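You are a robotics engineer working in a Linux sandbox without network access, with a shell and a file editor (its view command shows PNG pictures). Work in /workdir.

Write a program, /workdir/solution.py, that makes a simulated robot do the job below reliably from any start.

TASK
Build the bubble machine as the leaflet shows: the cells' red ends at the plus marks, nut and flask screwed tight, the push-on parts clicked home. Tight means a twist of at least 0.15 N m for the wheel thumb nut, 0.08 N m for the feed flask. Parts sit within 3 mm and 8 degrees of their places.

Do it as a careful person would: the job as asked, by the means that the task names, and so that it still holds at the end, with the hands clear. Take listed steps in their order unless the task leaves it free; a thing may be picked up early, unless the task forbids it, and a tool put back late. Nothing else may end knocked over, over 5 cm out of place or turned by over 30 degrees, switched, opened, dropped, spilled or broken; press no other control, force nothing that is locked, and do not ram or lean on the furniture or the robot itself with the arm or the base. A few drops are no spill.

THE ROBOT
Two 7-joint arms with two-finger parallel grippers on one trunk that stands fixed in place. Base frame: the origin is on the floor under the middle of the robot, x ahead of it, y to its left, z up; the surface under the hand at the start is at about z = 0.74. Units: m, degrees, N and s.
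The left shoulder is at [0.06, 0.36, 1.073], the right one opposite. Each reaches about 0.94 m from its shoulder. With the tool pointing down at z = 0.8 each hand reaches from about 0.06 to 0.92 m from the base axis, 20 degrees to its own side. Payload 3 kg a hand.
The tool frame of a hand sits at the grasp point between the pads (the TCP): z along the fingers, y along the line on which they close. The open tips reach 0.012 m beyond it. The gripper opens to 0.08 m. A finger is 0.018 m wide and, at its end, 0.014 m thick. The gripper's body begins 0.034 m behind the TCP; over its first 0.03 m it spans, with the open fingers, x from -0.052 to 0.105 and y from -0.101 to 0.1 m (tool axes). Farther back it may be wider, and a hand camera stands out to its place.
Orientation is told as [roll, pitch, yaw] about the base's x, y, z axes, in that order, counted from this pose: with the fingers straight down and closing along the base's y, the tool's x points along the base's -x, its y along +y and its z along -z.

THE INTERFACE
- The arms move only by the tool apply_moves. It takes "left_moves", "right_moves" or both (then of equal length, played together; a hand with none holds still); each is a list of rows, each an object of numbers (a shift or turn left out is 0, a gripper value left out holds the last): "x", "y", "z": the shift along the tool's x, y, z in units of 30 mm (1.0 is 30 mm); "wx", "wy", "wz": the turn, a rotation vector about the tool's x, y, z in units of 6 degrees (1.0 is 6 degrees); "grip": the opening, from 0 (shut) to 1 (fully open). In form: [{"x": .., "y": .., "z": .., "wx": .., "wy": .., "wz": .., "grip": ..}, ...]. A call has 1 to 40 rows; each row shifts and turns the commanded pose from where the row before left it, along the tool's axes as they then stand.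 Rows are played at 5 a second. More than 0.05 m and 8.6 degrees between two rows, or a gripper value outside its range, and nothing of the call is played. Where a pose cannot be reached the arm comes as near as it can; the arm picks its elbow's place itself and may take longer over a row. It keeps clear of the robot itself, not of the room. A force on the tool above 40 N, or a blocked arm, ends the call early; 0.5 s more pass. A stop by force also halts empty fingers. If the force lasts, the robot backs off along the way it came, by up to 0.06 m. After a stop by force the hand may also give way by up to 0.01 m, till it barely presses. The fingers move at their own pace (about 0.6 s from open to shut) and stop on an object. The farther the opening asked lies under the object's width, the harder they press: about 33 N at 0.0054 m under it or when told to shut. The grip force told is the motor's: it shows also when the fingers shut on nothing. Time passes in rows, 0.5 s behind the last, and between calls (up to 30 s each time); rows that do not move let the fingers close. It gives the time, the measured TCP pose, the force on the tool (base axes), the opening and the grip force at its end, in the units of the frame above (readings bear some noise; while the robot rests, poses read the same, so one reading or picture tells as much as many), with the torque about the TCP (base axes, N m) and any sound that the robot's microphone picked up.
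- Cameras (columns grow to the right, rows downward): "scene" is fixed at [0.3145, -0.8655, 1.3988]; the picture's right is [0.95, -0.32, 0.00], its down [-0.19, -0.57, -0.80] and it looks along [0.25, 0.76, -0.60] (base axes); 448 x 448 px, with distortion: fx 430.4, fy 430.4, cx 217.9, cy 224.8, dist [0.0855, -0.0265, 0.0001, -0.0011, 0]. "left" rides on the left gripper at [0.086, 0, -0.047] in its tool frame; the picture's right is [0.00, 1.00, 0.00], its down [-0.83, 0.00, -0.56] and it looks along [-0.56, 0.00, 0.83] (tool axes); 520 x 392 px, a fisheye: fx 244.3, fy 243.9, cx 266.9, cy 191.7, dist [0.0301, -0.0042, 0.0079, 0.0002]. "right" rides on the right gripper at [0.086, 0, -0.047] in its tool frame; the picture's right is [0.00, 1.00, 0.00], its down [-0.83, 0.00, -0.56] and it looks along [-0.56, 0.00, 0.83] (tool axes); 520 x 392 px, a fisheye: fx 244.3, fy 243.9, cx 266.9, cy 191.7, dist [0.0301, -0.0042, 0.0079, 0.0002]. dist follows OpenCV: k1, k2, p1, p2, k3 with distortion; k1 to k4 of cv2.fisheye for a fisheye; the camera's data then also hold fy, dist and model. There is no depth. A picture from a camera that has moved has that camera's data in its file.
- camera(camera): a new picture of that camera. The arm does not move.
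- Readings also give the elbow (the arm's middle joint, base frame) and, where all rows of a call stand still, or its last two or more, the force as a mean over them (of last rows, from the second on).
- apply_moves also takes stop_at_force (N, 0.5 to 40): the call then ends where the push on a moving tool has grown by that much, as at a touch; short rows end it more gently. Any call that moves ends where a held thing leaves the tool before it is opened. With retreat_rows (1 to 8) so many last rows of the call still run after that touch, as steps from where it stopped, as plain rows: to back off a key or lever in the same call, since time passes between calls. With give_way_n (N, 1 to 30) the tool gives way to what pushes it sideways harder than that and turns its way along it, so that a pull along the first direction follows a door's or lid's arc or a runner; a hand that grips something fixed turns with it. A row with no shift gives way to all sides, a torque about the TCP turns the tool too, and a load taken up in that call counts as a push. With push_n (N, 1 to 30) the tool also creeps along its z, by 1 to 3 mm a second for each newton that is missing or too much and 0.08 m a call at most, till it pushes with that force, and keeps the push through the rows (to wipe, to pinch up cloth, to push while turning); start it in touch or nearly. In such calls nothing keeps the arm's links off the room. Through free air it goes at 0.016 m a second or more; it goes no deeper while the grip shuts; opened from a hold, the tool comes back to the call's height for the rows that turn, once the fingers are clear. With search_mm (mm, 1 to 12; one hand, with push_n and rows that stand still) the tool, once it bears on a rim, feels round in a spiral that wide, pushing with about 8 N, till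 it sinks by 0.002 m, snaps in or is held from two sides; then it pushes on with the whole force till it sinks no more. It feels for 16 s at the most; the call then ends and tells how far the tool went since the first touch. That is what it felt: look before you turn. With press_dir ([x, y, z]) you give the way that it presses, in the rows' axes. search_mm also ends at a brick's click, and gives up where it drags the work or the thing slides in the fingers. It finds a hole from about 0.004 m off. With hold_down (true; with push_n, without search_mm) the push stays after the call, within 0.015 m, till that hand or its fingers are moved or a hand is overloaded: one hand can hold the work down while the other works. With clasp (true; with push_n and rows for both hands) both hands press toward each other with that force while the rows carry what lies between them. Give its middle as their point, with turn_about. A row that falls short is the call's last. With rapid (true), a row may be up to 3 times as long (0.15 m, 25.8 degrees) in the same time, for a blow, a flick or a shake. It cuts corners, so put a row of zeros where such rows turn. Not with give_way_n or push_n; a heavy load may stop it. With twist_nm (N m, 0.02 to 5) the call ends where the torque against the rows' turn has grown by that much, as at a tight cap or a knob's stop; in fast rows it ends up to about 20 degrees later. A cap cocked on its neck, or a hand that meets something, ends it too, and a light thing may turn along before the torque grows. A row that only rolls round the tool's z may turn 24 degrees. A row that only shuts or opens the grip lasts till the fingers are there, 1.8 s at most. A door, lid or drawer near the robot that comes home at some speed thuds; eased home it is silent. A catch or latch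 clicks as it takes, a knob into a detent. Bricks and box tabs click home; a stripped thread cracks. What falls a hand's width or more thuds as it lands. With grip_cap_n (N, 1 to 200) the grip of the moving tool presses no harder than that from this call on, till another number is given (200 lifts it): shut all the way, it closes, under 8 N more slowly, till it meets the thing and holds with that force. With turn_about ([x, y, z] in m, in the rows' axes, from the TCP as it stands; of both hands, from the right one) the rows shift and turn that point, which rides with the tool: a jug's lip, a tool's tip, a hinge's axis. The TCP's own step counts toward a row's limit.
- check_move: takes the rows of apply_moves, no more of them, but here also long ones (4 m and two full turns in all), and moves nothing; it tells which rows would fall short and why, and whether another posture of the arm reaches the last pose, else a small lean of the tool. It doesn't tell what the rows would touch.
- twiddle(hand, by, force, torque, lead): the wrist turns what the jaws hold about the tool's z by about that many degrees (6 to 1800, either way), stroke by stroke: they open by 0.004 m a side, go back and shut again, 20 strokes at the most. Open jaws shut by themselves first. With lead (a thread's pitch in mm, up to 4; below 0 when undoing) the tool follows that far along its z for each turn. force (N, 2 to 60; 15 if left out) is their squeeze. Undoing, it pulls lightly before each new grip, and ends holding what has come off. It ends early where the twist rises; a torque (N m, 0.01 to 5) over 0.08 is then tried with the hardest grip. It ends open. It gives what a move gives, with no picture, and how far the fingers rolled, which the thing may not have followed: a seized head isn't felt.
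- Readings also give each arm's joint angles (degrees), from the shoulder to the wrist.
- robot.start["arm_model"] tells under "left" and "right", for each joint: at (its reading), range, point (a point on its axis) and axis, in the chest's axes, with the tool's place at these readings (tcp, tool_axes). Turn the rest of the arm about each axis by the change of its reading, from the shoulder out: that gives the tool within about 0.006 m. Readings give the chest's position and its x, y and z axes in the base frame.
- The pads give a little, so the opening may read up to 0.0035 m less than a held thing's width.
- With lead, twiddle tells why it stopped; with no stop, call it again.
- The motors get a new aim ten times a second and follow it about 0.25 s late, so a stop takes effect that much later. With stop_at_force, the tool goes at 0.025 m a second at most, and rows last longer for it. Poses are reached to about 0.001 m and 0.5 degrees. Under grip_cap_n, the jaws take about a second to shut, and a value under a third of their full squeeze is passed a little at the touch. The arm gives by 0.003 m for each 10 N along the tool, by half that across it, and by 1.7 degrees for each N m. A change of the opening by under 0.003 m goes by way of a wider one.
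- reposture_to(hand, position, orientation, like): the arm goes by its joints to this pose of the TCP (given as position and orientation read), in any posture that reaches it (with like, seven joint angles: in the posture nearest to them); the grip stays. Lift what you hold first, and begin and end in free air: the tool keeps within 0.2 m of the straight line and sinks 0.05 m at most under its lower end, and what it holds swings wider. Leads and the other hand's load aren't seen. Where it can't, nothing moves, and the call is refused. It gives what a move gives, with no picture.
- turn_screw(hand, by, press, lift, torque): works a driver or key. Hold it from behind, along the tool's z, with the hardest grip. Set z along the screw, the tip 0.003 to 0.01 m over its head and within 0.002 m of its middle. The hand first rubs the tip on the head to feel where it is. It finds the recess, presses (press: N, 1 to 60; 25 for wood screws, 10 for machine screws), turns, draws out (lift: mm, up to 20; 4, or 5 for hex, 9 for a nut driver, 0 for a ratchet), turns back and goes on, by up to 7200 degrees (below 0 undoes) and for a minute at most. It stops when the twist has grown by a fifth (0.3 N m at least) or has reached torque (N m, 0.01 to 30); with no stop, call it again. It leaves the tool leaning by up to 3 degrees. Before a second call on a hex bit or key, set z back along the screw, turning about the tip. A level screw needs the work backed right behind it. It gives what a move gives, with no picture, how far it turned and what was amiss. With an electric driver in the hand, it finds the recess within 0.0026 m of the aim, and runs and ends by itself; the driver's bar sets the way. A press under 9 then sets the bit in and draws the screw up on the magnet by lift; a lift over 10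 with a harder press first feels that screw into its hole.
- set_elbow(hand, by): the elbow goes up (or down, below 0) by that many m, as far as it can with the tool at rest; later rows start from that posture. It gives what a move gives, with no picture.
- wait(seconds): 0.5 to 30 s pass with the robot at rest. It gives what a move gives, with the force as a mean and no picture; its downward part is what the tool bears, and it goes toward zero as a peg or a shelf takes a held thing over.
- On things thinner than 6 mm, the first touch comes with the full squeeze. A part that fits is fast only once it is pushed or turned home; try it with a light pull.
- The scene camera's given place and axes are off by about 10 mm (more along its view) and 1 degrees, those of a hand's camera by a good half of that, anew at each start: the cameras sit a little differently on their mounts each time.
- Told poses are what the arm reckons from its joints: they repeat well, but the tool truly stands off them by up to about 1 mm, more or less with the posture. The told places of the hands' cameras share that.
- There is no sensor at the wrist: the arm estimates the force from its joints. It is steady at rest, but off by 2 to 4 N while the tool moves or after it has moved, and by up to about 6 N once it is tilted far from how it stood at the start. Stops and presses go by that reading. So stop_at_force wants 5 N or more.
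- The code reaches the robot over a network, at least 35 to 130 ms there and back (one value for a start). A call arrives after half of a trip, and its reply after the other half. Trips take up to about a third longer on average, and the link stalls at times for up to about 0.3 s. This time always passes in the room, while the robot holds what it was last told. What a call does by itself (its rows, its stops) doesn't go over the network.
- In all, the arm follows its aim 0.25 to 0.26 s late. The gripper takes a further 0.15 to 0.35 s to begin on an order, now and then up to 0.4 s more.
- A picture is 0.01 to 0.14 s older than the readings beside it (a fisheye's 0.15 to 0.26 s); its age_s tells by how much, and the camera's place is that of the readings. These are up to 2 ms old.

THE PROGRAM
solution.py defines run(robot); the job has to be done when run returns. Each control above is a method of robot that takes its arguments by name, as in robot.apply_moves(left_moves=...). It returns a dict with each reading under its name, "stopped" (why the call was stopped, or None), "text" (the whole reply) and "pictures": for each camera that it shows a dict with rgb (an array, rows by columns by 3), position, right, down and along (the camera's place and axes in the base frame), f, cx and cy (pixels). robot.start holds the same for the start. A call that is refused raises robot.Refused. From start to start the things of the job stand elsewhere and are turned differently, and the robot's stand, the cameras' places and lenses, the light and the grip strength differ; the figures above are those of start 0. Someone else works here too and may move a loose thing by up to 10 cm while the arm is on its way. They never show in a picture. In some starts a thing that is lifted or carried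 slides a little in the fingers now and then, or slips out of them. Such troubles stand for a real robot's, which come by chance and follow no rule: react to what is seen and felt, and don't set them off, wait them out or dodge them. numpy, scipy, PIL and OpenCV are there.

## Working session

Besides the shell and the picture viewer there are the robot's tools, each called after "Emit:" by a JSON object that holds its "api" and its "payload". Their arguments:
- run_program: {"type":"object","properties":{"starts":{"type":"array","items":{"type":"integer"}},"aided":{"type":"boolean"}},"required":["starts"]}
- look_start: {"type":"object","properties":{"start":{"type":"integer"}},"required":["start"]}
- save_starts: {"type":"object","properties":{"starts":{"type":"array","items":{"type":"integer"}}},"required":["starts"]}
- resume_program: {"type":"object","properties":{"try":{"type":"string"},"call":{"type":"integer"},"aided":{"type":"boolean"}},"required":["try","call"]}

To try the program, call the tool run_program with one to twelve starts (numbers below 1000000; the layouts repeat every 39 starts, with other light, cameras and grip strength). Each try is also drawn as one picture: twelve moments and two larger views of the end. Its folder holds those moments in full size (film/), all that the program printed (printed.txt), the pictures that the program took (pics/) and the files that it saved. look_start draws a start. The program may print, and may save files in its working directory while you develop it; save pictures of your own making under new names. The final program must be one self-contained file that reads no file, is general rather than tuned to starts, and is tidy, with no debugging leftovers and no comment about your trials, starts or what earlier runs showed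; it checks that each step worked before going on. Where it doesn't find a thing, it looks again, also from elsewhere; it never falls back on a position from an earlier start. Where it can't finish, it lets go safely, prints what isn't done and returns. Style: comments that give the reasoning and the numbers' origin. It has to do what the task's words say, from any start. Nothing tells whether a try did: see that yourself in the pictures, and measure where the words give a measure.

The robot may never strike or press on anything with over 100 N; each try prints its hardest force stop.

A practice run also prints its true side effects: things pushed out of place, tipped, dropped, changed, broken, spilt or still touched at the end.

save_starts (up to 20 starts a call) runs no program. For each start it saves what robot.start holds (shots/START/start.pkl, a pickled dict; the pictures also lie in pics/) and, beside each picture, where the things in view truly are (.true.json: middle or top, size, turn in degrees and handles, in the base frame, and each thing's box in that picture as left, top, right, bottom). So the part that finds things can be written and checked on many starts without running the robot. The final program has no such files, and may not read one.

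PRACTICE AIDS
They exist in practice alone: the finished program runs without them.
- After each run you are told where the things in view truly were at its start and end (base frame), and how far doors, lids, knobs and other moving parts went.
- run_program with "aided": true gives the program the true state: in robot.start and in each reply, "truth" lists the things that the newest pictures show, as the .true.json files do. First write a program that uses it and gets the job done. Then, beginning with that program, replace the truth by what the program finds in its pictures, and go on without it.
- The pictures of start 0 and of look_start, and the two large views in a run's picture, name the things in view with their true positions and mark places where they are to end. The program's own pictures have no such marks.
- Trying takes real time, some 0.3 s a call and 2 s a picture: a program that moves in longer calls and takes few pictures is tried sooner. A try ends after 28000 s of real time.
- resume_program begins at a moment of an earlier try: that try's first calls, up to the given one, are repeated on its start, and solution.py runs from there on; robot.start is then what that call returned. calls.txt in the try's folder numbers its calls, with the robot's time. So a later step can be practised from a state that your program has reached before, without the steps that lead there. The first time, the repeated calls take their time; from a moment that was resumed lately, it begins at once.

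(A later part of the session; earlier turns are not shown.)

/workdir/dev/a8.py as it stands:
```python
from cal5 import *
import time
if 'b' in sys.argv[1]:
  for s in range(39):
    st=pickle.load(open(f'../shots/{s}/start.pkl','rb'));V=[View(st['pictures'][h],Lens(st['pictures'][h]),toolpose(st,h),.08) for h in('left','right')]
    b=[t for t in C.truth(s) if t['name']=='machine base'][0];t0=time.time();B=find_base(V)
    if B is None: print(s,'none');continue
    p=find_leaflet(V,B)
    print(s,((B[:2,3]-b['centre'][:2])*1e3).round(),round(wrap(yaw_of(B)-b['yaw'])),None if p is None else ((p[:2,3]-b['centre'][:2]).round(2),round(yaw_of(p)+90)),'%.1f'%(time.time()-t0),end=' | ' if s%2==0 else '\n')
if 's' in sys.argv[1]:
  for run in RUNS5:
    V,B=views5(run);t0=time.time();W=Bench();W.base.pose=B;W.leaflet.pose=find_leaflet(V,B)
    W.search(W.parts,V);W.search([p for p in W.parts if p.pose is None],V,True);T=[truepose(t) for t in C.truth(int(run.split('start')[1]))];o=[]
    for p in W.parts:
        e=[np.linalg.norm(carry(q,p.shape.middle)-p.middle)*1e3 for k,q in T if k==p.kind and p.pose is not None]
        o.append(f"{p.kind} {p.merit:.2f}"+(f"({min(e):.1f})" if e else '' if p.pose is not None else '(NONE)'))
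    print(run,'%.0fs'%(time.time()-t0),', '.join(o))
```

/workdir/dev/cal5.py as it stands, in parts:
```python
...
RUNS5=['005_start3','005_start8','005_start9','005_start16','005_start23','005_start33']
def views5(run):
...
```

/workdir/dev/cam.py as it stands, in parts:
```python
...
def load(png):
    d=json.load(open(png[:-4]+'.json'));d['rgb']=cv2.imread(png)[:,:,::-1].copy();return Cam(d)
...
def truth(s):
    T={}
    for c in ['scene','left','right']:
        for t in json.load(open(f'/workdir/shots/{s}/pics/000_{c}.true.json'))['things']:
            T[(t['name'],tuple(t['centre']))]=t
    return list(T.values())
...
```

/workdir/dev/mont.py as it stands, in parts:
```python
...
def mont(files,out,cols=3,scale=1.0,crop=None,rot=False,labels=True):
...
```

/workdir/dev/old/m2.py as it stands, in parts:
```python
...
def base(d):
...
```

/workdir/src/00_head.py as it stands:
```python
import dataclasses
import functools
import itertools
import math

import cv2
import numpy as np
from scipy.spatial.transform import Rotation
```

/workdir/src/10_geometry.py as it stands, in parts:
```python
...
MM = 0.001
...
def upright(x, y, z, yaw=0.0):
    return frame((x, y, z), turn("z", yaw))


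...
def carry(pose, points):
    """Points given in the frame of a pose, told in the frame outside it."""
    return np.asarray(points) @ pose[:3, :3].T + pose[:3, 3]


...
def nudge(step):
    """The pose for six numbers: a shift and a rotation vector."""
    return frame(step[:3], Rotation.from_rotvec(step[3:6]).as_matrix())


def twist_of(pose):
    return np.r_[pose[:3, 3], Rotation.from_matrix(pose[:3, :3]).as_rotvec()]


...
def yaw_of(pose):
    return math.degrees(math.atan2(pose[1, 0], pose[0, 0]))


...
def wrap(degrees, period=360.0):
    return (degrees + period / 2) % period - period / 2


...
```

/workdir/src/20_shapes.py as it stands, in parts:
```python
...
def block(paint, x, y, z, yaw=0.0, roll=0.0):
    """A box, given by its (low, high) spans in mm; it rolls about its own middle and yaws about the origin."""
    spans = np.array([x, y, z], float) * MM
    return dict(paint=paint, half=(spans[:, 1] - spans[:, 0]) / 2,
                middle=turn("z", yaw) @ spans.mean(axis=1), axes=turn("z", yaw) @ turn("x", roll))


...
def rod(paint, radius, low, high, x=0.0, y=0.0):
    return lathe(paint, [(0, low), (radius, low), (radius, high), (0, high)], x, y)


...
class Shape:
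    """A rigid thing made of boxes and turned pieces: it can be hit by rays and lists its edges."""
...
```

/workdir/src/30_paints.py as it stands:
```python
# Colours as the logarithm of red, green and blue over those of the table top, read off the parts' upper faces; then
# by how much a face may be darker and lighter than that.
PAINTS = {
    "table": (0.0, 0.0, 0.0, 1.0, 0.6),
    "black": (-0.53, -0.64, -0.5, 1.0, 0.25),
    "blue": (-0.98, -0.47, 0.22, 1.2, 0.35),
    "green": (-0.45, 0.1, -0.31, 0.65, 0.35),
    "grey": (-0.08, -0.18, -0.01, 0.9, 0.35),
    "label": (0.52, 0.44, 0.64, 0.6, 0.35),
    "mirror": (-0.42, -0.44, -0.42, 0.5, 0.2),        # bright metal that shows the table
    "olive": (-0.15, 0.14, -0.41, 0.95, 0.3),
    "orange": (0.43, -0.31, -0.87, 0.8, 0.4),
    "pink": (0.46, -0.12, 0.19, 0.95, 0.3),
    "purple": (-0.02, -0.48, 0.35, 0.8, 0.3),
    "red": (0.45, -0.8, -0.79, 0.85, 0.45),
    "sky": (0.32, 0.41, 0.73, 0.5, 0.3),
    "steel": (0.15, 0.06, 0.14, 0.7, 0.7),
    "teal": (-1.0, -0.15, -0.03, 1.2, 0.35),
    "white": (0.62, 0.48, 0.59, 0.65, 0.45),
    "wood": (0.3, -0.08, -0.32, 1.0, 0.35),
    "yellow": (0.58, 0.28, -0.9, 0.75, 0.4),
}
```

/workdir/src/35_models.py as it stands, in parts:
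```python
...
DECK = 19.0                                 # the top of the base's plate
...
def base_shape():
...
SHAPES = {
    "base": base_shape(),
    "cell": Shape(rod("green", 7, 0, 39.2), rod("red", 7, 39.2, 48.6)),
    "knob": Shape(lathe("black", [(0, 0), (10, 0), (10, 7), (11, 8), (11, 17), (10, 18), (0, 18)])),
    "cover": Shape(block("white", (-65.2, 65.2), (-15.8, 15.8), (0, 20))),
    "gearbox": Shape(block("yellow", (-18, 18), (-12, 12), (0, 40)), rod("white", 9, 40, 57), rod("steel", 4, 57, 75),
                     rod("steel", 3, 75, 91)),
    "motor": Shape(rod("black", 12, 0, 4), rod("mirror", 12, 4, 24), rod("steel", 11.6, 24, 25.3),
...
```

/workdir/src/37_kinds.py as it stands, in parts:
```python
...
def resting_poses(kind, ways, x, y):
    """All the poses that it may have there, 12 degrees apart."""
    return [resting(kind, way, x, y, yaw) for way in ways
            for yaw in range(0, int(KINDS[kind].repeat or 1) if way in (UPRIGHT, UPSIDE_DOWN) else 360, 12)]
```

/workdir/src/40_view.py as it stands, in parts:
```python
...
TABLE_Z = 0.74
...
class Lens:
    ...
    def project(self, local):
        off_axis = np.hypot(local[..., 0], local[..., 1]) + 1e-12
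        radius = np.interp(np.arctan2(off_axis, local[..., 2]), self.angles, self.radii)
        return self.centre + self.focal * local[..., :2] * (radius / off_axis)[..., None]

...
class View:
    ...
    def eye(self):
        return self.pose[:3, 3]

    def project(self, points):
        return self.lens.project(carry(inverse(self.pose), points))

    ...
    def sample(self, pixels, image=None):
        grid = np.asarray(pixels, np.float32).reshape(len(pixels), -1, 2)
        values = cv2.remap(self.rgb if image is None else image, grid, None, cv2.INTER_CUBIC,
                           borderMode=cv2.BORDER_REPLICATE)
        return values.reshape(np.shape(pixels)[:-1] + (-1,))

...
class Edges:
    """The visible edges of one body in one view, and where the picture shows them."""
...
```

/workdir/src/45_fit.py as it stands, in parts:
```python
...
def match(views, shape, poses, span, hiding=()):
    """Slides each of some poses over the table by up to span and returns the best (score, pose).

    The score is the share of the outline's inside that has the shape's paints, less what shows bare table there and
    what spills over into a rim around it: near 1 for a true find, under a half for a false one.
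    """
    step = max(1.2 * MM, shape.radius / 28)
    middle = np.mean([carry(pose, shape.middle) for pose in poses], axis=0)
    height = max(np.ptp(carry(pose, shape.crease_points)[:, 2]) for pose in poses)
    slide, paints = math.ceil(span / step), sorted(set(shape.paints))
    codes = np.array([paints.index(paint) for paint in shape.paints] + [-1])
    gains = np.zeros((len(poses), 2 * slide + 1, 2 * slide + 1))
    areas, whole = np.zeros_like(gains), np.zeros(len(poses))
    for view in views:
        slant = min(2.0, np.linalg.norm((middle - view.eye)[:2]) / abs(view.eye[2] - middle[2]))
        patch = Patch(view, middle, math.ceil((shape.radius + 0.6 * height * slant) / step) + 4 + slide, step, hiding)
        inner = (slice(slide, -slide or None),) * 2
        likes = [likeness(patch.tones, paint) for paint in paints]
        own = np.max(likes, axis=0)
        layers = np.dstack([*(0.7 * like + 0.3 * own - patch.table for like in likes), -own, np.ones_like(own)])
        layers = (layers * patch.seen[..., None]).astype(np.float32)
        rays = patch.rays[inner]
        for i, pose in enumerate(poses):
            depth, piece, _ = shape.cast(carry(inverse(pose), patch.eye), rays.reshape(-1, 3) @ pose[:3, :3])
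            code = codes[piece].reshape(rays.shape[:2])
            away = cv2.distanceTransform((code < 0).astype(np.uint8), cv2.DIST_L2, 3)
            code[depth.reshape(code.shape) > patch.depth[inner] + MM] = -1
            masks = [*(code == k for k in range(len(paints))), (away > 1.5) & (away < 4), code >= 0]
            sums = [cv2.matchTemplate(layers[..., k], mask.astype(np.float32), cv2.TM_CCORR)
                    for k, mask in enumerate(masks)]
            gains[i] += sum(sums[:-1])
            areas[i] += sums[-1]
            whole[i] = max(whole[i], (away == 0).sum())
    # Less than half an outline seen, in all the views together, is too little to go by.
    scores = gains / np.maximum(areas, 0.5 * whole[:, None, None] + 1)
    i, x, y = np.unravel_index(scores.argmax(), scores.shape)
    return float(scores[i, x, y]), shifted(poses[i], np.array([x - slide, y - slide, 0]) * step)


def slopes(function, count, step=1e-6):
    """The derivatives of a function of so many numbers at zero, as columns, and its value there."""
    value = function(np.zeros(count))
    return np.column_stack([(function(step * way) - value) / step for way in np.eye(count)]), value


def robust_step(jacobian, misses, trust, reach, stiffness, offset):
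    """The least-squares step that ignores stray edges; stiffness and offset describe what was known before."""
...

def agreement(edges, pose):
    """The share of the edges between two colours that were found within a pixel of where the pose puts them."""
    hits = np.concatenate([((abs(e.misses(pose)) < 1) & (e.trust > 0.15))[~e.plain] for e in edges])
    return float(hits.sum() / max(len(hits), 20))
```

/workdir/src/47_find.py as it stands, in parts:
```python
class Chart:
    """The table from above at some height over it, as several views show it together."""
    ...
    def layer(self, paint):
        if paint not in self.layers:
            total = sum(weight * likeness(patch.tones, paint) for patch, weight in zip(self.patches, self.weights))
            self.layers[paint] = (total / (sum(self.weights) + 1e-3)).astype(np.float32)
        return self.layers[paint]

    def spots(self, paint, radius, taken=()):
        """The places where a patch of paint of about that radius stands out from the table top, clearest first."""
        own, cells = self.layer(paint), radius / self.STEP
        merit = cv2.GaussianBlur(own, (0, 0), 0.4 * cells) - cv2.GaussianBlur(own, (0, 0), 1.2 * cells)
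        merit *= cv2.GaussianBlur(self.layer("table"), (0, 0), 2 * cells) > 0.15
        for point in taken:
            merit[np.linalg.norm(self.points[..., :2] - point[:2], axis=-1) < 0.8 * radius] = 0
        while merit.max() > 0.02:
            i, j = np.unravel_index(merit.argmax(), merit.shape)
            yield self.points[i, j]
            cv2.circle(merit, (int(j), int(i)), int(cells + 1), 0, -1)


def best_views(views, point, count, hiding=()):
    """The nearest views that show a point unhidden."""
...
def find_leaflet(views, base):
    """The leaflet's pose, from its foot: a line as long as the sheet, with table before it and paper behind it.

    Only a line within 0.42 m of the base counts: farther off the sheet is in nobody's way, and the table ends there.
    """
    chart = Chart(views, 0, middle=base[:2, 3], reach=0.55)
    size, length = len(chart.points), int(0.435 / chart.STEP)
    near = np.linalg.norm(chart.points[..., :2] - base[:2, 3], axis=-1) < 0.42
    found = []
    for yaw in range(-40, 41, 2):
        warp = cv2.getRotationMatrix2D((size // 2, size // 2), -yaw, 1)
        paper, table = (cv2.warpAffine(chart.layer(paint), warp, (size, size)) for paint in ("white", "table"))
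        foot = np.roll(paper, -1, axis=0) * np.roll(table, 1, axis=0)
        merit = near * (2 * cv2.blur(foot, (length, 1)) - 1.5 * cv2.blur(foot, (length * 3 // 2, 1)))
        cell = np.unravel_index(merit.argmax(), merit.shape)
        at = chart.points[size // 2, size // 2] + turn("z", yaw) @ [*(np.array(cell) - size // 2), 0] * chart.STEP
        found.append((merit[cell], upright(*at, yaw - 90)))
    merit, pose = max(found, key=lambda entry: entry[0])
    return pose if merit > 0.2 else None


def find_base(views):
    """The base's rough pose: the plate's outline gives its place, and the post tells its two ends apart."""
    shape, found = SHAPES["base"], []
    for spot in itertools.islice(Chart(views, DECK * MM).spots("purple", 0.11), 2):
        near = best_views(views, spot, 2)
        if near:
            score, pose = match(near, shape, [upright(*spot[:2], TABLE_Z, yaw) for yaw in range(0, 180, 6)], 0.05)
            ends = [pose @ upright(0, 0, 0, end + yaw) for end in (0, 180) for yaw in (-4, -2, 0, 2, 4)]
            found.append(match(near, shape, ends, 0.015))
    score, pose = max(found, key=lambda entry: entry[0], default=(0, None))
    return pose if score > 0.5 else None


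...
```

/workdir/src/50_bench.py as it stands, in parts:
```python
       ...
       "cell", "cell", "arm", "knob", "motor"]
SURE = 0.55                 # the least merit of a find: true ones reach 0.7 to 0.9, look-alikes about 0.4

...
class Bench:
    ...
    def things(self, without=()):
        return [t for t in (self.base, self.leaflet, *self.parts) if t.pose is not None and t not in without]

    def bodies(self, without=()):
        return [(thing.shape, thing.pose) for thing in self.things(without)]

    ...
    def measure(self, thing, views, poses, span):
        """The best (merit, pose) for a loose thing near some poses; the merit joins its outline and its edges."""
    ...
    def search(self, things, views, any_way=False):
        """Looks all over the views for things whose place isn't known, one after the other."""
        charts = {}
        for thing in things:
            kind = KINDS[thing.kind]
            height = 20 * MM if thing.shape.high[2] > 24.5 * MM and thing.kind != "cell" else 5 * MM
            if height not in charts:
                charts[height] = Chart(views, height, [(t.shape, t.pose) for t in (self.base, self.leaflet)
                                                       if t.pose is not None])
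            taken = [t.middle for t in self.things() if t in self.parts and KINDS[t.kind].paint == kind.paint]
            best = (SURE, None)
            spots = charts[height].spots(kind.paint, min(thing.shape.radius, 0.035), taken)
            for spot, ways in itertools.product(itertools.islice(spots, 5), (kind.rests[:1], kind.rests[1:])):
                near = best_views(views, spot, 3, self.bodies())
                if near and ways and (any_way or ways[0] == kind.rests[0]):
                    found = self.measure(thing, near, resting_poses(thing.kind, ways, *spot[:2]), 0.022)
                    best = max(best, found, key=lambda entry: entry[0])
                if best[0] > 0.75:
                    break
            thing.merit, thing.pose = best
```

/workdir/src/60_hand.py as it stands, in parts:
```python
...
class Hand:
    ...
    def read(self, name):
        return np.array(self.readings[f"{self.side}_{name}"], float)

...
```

```bash
cd /workdir && python - <<'EOF'
p='src/45_fit.py';s=open(p).read()
s=s.replace('''    slide, paints = math.ceil(span / step), sorted(set(shape.paints))
    codes = np.array([paints.index(paint) for paint in shape.paints] + [-1])
''','''    slide, paints = math.ceil(span / step), sorted(set(shape.paints) - {"mirror"})
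    codes = np.array([paints.index(paint) if paint in paints else -1 for paint in shape.paints] + [-1])
''').replace("away = cv2.distanceTransform((code < 0).astype(np.uint8), cv2.DIST_L2, 3)","away = cv2.distanceTransform((piece < 0).reshape(code.shape).astype(np.uint8), cv2.DIST_L2, 3)\n            whole[i] = max(whole[i], (code >= 0).sum())").replace('''            whole[i] = max(whole[i], (away == 0).sum())
''','')
s=s.replace('''def agreement(edges, pose):
    """The share of the edges between two colours that were found within a pixel of where the pose puts them."""
    hits = np.concatenate([((abs(e.misses(pose)) < 1) & (e.trust > 0.15))[~e.plain] for e in edges])''','''def agreement(edges, pose, plain=False):
    """The share of the edges between two colours, or of all, that were found within a pixel of where they belong."""
    hits = np.concatenate([((abs(e.misses(pose)) < 1) & (e.trust > 0.15))[~e.plain | plain] for e in edges])''')
open(p,'w').write(s)
p='src/30_paints.py';s=open(p).read()
s=s.replace('"steel": (0.15, 0.06, 0.14, 0.7, 0.7)','"steel": (0.16, 0.05, 0.17, 0.6, 0.8)');open(p,'w').write(s)
p='src/35_models.py';s=open(p).read()
s=s.replace('''    "base": base_shape(),
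''','''    "base": base_shape(),
    "plate": Shape(block("purple", (-133.5, 133.5), (-70, 70), (5, DECK))),
''').replace('''rod("steel", 4, 57, 75),
                     rod("steel", 3, 75, 91))''','''rod("mirror", 4, 57, 75),
                     rod("mirror", 3, 75, 91))''');open(p,'w').write(s)
p='src/47_find.py';s=open(p).read()
a=s.index('def find_base')
s=s[:a]+'''def find_plate(views):
    """The rough pose of the base's plate, which leaves open which end is which."""
    shape, found = SHAPES["plate"], []
    for spot in itertools.islice(Chart(views, DECK * MM).spots("purple", 0.11), 2):
        near = best_views(views, spot, 2)
        if near:
            pose = match(near, shape, [upright(*spot[:2], TABLE_Z, yaw) for yaw in range(0, 180, 6)], 0.05)[1]
            found.append(match(near, shape, [pose @ upright(0, 0, 0, yaw) for yaw in range(-4, 5)], 0.015))
    score, pose = max(found, key=lambda entry: entry[0], default=(0, None))
    return pose if score > 0.5 else None


def right_way_round(views, pose, others=()):
    """Of the two ways that the base may stand on its plate's outline, the one whose post and sockets are seen."""
    def seen(candidate):
        edges = [Edges(view, SHAPES["base"], candidate, others) for view in views]
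        for edge in edges:
            edge.search(candidate, 2)
        return agreement(edges, candidate, plain=True)

    return max((pose, pose @ upright(0, 0, 0, 180)), key=seen)


def calibrate(views, shape, pose, reaches):
    """Finds how a camera truly sits on its hand from views of the base. Returns the base's pose and the agreement.

    The told mount may be off by 15 mm and a degree, which makes views from several sides disagree about the base.
    """
    lens = views[0].lens
    stiffness = 1 / np.array([0.02, 0.02, 0.0003, 0.2, 0.01, 0.01, 0.01, 0.015, 0.015, 0.015])

    def moved(step):
        return pose @ nudge(np.r_[step[:3], 0, 0, step[3]])

    def misses(step):
        return np.concatenate([edge.misses(moved(step), edge.view.pose @ nudge(step[4:])) for edge in edges])

    for turn_number, reach in enumerate(reaches):
        if turn_number % 3 == 0:
            edges = [Edges(view, shape, pose) for view in views]
        for edge in edges:
            edge.search(pose, reach)
        offset = np.r_[0, 0, pose[2, 3] - TABLE_Z, 0, twist_of(lens.error)]
        # The views' own places are off by a quarter of a mm, so their many edges count as a tenth as many.
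        step = robust_step(*slopes(misses, 10), 0.1 * np.concatenate([edge.trust for edge in edges]), reach,
                           stiffness, offset)
        pose, lens.error = moved(step), lens.error @ nudge(step[4:])
    return pose, agreement(edges, pose)
'''
s=s.replace('''        for point in taken:
            merit[np.linalg.norm(self.points[..., :2] - point[:2], axis=-1) < 0.8 * radius] = 0
''','')
s=s.replace('''        own, cells = self.layer(paint), radius / self.STEP
''','''        own, cells = self.layer(paint).copy(), radius / self.STEP
        for i, j in np.round((np.reshape(taken, (-1, 3)) - self.points[0, 0])[:, :2] / self.STEP).astype(int):
            own[max(i - 1, 0):max(i + 2, 0), max(j - 1, 0):max(j + 2, 0)] = 0
''')
s=s.replace('''    near = np.linalg.norm(chart.points[..., :2] - base[:2, 3], axis=-1) < 0.42
''','''    out = chart.points[..., :2] - base[:2, 3]
    near = (out[..., 0] > 0.08) & (np.linalg.norm(out, axis=-1) < 0.42)
''').replace("Only a line within 0.42 m of the base counts","Only a line up to 0.42 m behind the base counts")
open(p,'w').write(s)
p='src/50_bench.py';s=open(p).read()
a=s.index('            taken = [t.middle')
s=s[:a]+'''            taken = self.cloud([t for t in self.things() if t not in self.parts or t.kind in FIXTURES])
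            best, radius = (SURE, None), thing.shape.radius
            spots = charts[height].spots(kind.paint, min(radius, 0.06 if height < 10 * MM else 0.02), taken)
            for spot, ways in itertools.product(itertools.islice(spots, 4), (kind.rests[:1], kind.rests[1:])):
                near = best_views(views, spot, 3, self.bodies())
                if near and ways and (any_way or ways[0] == kind.rests[0]):
                    found = self.measure(thing, near, resting_poses(thing.kind, ways, *spot[:2]), 0.012 + 0.3 * radius)
                    if found[0] > best[0] and not self.overlaps(thing, found[1]):
                        best = found
                if best[0] > 0.75:
                    break
            thing.merit, thing.pose = best

    def overlaps(self, thing, pose):
        """Whether a find shares its room with a part that is already known, and so is that part over again."""
        points = carry(pose, thing.shape.skin)
        cloud = self.cloud([t for t in self.things() if t is thing or t not in self.parts or t.kind in FIXTURES])
        return len(cloud) > 0 and np.mean(KDTree(cloud).query(points)[0] < 4 * MM) > 0.3
'''
s=s.replace('SURE = 0.55','FIXTURES = ("rack", "stand")        # parts may lie on them; they stay where they are\nSURE = 0.55')
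open(p,'w').write(s)
p='src/00_head.py';s=open(p).read();open(p,'w').write(s.replace('from scipy.spatial.transform','from scipy.spatial import KDTree\nfrom scipy.spatial.transform'))
EOF
cd dev && python - <<'EOF'
s=open('a8.py').read()
a=s.index("if 'b'");b=s.index("if 's'")
s=s[:a]+'''if 'b' in sys.argv[1]:
  for run in RUNS5:
    V,B=views5(run)
    for vs in (V[:10],V[10:]):
      ref=twist_of(vs[0].lens.error);out=[]
      for sub in ((0,1,2,3,4,5,6,7),(1,2,3,5,6),(1,3,5)):
        t0=time.time();vs[0].lens.error=np.eye(4);W=[vs[i] for i in sub];p=find_plate([vs[7]])
        p,a=calibrate(W,SHAPES['plate'],p,(16,12,8,5,3,2));e1=twist_of(vs[0].lens.error)-ref;p=right_way_round(W,p);p,a=calibrate(W,SHAPES['base'],p,(2,2,2));e=twist_of(vs[0].lens.error)-ref
        out.append(f'{round(wrap(yaw_of(p)-yaw_of(B)),1)} {a:.2f} {(e1[:3]*1e3).round(1)} {(e[:3]*1e3).round(1)} {np.degrees(np.linalg.norm(e[3:])):.2f} {time.time()-t0:.0f}s')
      print(' | '.join(out))
'''+s[b:]
open('a8.py','w').write(s)
EOF
python a8.py b > /tmp/b.txt & python a8.py s; wait; cat /tmp/b.txt; python -c "
import cam as C;print([t for t in C.truth(3) if 'cover' in t['name']])"
```

```text
005_start3 18s hub 0.87(0.2), cover 0.93(0.7), rack 0.84, stand 0.92, duct 0.83, dish 0.76(1.1), nut 0.89, gearbox 0.80(2.0), wick 0.91(0.6), flask 0.74, fan 0.79, wand 0.89(0.2), wand 0.89(0.6), wand 0.91(0.7), wand 0.90(0.6), wand 0.90(0.5), wand 0.93(0.6), cell 0.82(0.9), cell 0.83(0.9), arm 0.82, knob 0.80(0.2), motor 0.60(1.0)
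005_start8 16s hub 0.85(1.4), cover 0.87(1.1), rack 0.89, stand 0.89, duct 0.79, dish 0.78(2.7), nut 0.95, gearbox 0.67(1.7), wick 0.93(1.0), flask 0.77, fan 0.85, wand 0.90(1.4), wand 0.88(1.3), wand 0.84(0.7), wand 0.91(1.6), wand 0.92(0.9), wand 0.91(0.4), cell 0.84(2.6), cell 0.85(2.4), arm 0.74, knob 0.73(1.0), motor 0.61(2.7)
005_start9 17s hub 0.84(1.3), cover 0.92(0.6), rack 0.88, stand 0.79, duct 0.83, dish 0.70(1.5), nut 0.93, gearbox 0.81(4.0), wick 0.93(2.4), flask 0.70, fan 0.72, wand 0.86(1.7), wand 0.89(1.1), wand 0.91(1.3), wand 0.94(1.2), wand 0.83(0.3), wand 0.87(0.2), cell 0.85(2.0), cell 0.83(1.8), arm 0.76, knob 0.79(0.4), motor 0.55(NONE)
005_start16 17s hub 0.89(0.7), cover 0.91(0.3), rack 0.96, stand 0.93, duct 0.87, dish 0.81(1.1), nut 0.92, gearbox 0.74(0.9), wick 0.90(1.3), flask 0.86, fan 0.86, wand 0.89(0.3), wand 0.88(0.3), wand 0.87(0.4), wand 0.91(0.7), wand 0.90(0.4), wand 0.85(0.6), cell 0.82(3.4), cell 0.83(1.3), arm 0.80, knob 0.82(0.6), motor 0.55(NONE)
005_start23 20s hub 0.85(0.7), cover 0.89(0.6), rack 0.96, stand 0.88, duct 0.79, dish 0.79(1.2), nut 0.89, gearbox 0.65(2.2), wick 0.89(1.7), flask 0.77, fan 0.82, wand 0.83(1.4), wand 0.87(0.3), wand 0.85(0.3), wand 0.83(1.0), wand 0.90(1.0), wand 0.89(1.0), cell 0.87(0.7), cell 0.83(1.0), arm 0.79, knob 0.82(0.7), motor 0.55(NONE)
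005_start33 17s hub 0.85(1.1), cover 0.91(1.1), rack 0.94, stand 0.82, duct 0.88, dish 0.78(0.9), nut 0.93, gearbox 0.70(1.2), wick 0.95(1.4), flask 0.75, fan 0.76, wand 0.90(2.1), wand 0.90(0.6), wand 0.92(1.3), wand 0.88(0.6), wand 0.87(1.0), wand 0.92(0.4), cell 0.82(0.4), cell 0.84(1.3), arm 0.78, knob 0.73(0.3), motor 0.55(NONE)
0.1 0.88 [-0.5  0.5 -1.1] [-0.1  0.5 -0.8] 0.13 2s | 0.0 0.87 [ 0.1  0.5 -0.9] [ 0.3  0.3 -0.6] 0.05 1s | -0.2 0.89 [ 0.5  0.7 -0.8] [ 0.3  0.5 -0.6] 0.23 1s
0.0 0.89 [-0.6  0.8 -0.6] [-0.3  0.5 -0.4] 0.12 2s | 0.1 0.87 [-1.1  0.9 -0.4] [-0.6  0.4 -0.3] 0.15 1s | 0.1 0.88 [-0.6  0.5 -0.2] [-0.3  0.5 -0.2] 0.14 1s
0.0 0.85 [ 0.2 -0.2 -0.6] [ 0.  -0.1 -0.4] 0.04 2s | 0.2 0.83 [-0.4  0.6 -0.7] [-0.7 -0.1 -0.4] 0.25 1s | 0.1 0.82 [-1.7  0.4 -0.7] [-0.5 -0.  -0.4] 0.14 1s
0.0 0.81 [-0.9  0.2  0.4] [-0.6 -0.4  0.8] 0.16 2s | 0.1 0.80 [0.4 1.4 0.7] [-0.9  0.1  1. ] 0.24 1s | -0.3 0.85 [1.1 0.6 1. ] [-0.3 -0.1  1.3] 0.49 1s
-0.1 0.88 [ 0.9 -0.3  0.1] [ 0.4 -0.4  0.1] 0.10 2s | -0.1 0.87 [1.4 0.4 0.1] [ 0.3 -0.2  0.2] 0.07 2s | -0.5 0.89 [ 0.8 -0.3  0.2] [ 0.5 -0.6  0.3] 0.49 1s
0.2 0.86 [-1.6 -0.1  0.5] [-0.9 -0.1  0.5] 0.21 2s | 0.3 0.85 [-1.3  0.7  0.6] [-1.1  0.2  0.7] 0.32 1s | 0.3 0.89 [-0.9 -0.4  0.9] [-0.5 -0.4  1. ] 0.18 1s
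0.2 0.86 [-0.1  0.4 -0.9] [-0.4  0.2 -0.5] 0.16 2s | -0.2 0.85 [ 1.   0.4 -0.7] [ 0.9 -0.2 -0.4] 0.24 1s | -0.6 0.88 [ 0.8 -1.2 -0.7] [ 1.1 -1.  -0.4] 0.67 1s
-0.1 0.85 [-0.7  0.1 -0.3] [-0.4  0.1 -0.2] 0.08 2s | -0.3 0.84 [-0.1 -0.  -0.1] [-0.1  0.  -0.1] 0.18 1s | -0.4 0.86 [ 0.4 -0.6  0.1] [0.4 0.  0.1] 0.33 1s
-0.2 0.87 [ 0.3  0.6 -0.7] [ 0.3  0.2 -0.5] 0.17 2s | -0.2 0.86 [ 0.5  1.1 -0.6] [ 0.2  0.3 -0.3] 0.18 1s | -0.5 0.88 [-0.1  0.3 -0.4] [ 0.1  0.  -0.3] 0.53 1s
-0.1 0.86 [ 0.1  0.1 -0.5] [-0.1  0.2 -0.3] 0.07 2s | -0.3 0.84 [ 1.   0.4 -0.4] [ 0.4  0.1 -0.2] 0.24 2s | -0.3 0.87 [ 0.6  0.4 -0.2] [ 0.3  0.2 -0.2] 0.23 1s
0.0 0.86 [ 0.4 -0.1 -0.1] [ 0.  0. -0.] 0.06 3s | -0.2 0.85 [ 1.5 -0.2  0.1] [ 0.9 -0.1  0.2] 0.26 1s | -0.5 0.88 [ 1.9 -0.6  0.2] [ 1.1 -0.7  0.4] 0.61 1s
0.1 0.89 [-0.6  0.6 -0.5] [-0.6  0.5 -0.3] 0.15 2s | 0.1 0.89 [-0.2  0.6 -0.3] [-0.6  0.4 -0.2] 0.13 1s | 0.1 0.90 [-0.   0.2 -0.2] [-0.2  0.1 -0.1] 0.07 1s
[{'name': 'battery cover', 'centre': [0.404, -0.027, 0.75], 'size': [0.13, 0.032, 0.02], 'yaw': 95.0, 'tilt': 0, 'foot_top_z': [0.74, 0.76], 'box': [383, 67, 461, 108]}]
```

```bash
cd /workdir/dev && cat > a9.py <<'EOF'
from a6 import *
allp=pickle.load(open('parts5.pkl','rb'));ims=[];im2=[]
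for run in RUNS5:
    V,B=views5(run);p=[p for k,p in allp[run] if k=='motor'][0];sh=SHAPES['motor'];vs=best_views(V,carry(p,sh.middle),3)
    sc,q=match(vs,sh,[p],.015);q2,ag=fit(vs,sh,q);print(run,round(sc,2),round(ag,2),((q[:3,3]-p[:3,3])*1e3).round(1),((q2[:3,3]-p[:3,3])*1e3).round(1),[v.sample(v.project(carry(q2,np.array([[.006,0,.025],[-.006,0,.025],[0,.006,.025],[0,-.006,.025]]))),v.tones).mean(0).round(2) for v in vs])
for run in RUNS5[:3]:
    V,B=views5(run)
    for v in (V[9],V[4],V[15]):
        # straight-on view in the tool frame
        g=np.stack(np.meshgrid(np.linspace(-.06,.06,560),np.linspace(.022,-.03,243)),-1);P=np.stack([np.full(g.shape[:2],.009),g[...,0],g[...,1]],-1)
        im=np.clip(v.sample(v.project(carry(v.tool,P)))[:,:,::-1]*1.6,0,255).astype(np.uint8).copy()
        for y in (-v.opening/2,v.opening/2): x=int((y+.06)/.12*560);im[::4,x]=(0,0,255)
        for z in (0,.012): im[int((.022-z)/.052*243),::4]=(0,255,255)
        ims.append(im)
mont(ims,'../v/a.png',3)
EOF
python a9.py
```

```text
005_start3 0.57 0.62 [0.  1.2 0. ] [-0.3  1.   0. ] [array([0.26, 0.13, 0.25], dtype=float32), array([0.26, 0.13, 0.24], dtype=float32), array([0.24, 0.11, 0.23], dtype=float32)]
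005_start8 0.53 0.72 [2.4 0.  0. ] [2.6 0.2 0. ] [array([-0.03, -0.14, -0.02], dtype=float32), array([0.23, 0.1 , 0.22], dtype=float32), array([0.19, 0.05, 0.17], dtype=float32)]
005_start9 -0.0 0.92 [-2.4  2.4  0. ] [-1.2  4.1  0. ] [array([0.07, 0.  , 0.23], dtype=float32), array([0.53, 0.43, 0.63], dtype=float32), array([0.46, 0.37, 0.56], dtype=float32)]
005_start16 0.65 0.4 [-1.2  0.   0. ] [-0.8 -0.2  0. ] [array([0.54, 0.42, 0.56], dtype=float32), array([-0.13, -0.26, -0.15], dtype=float32), array([0.37, 0.26, 0.39], dtype=float32)]
005_start23 0.32 0.77 [0.  3.6 0. ] [1.4 4.1 0. ] [array([ 0.05, -0.05,  0.06], dtype=float32), array([ 0.03, -0.08,  0.02], dtype=float32), array([ 0.06, -0.06,  0.04], dtype=float32)]
005_start33 0.36 0.69 [1.2 1.2 0. ] [2. 1. 0.] [array([ 0.07, -0.04,  0.08], dtype=float32), array([-0.01, -0.1 ,  0.07], dtype=float32), array([-0.02, -0.12, -0.03], dtype=float32)]
```

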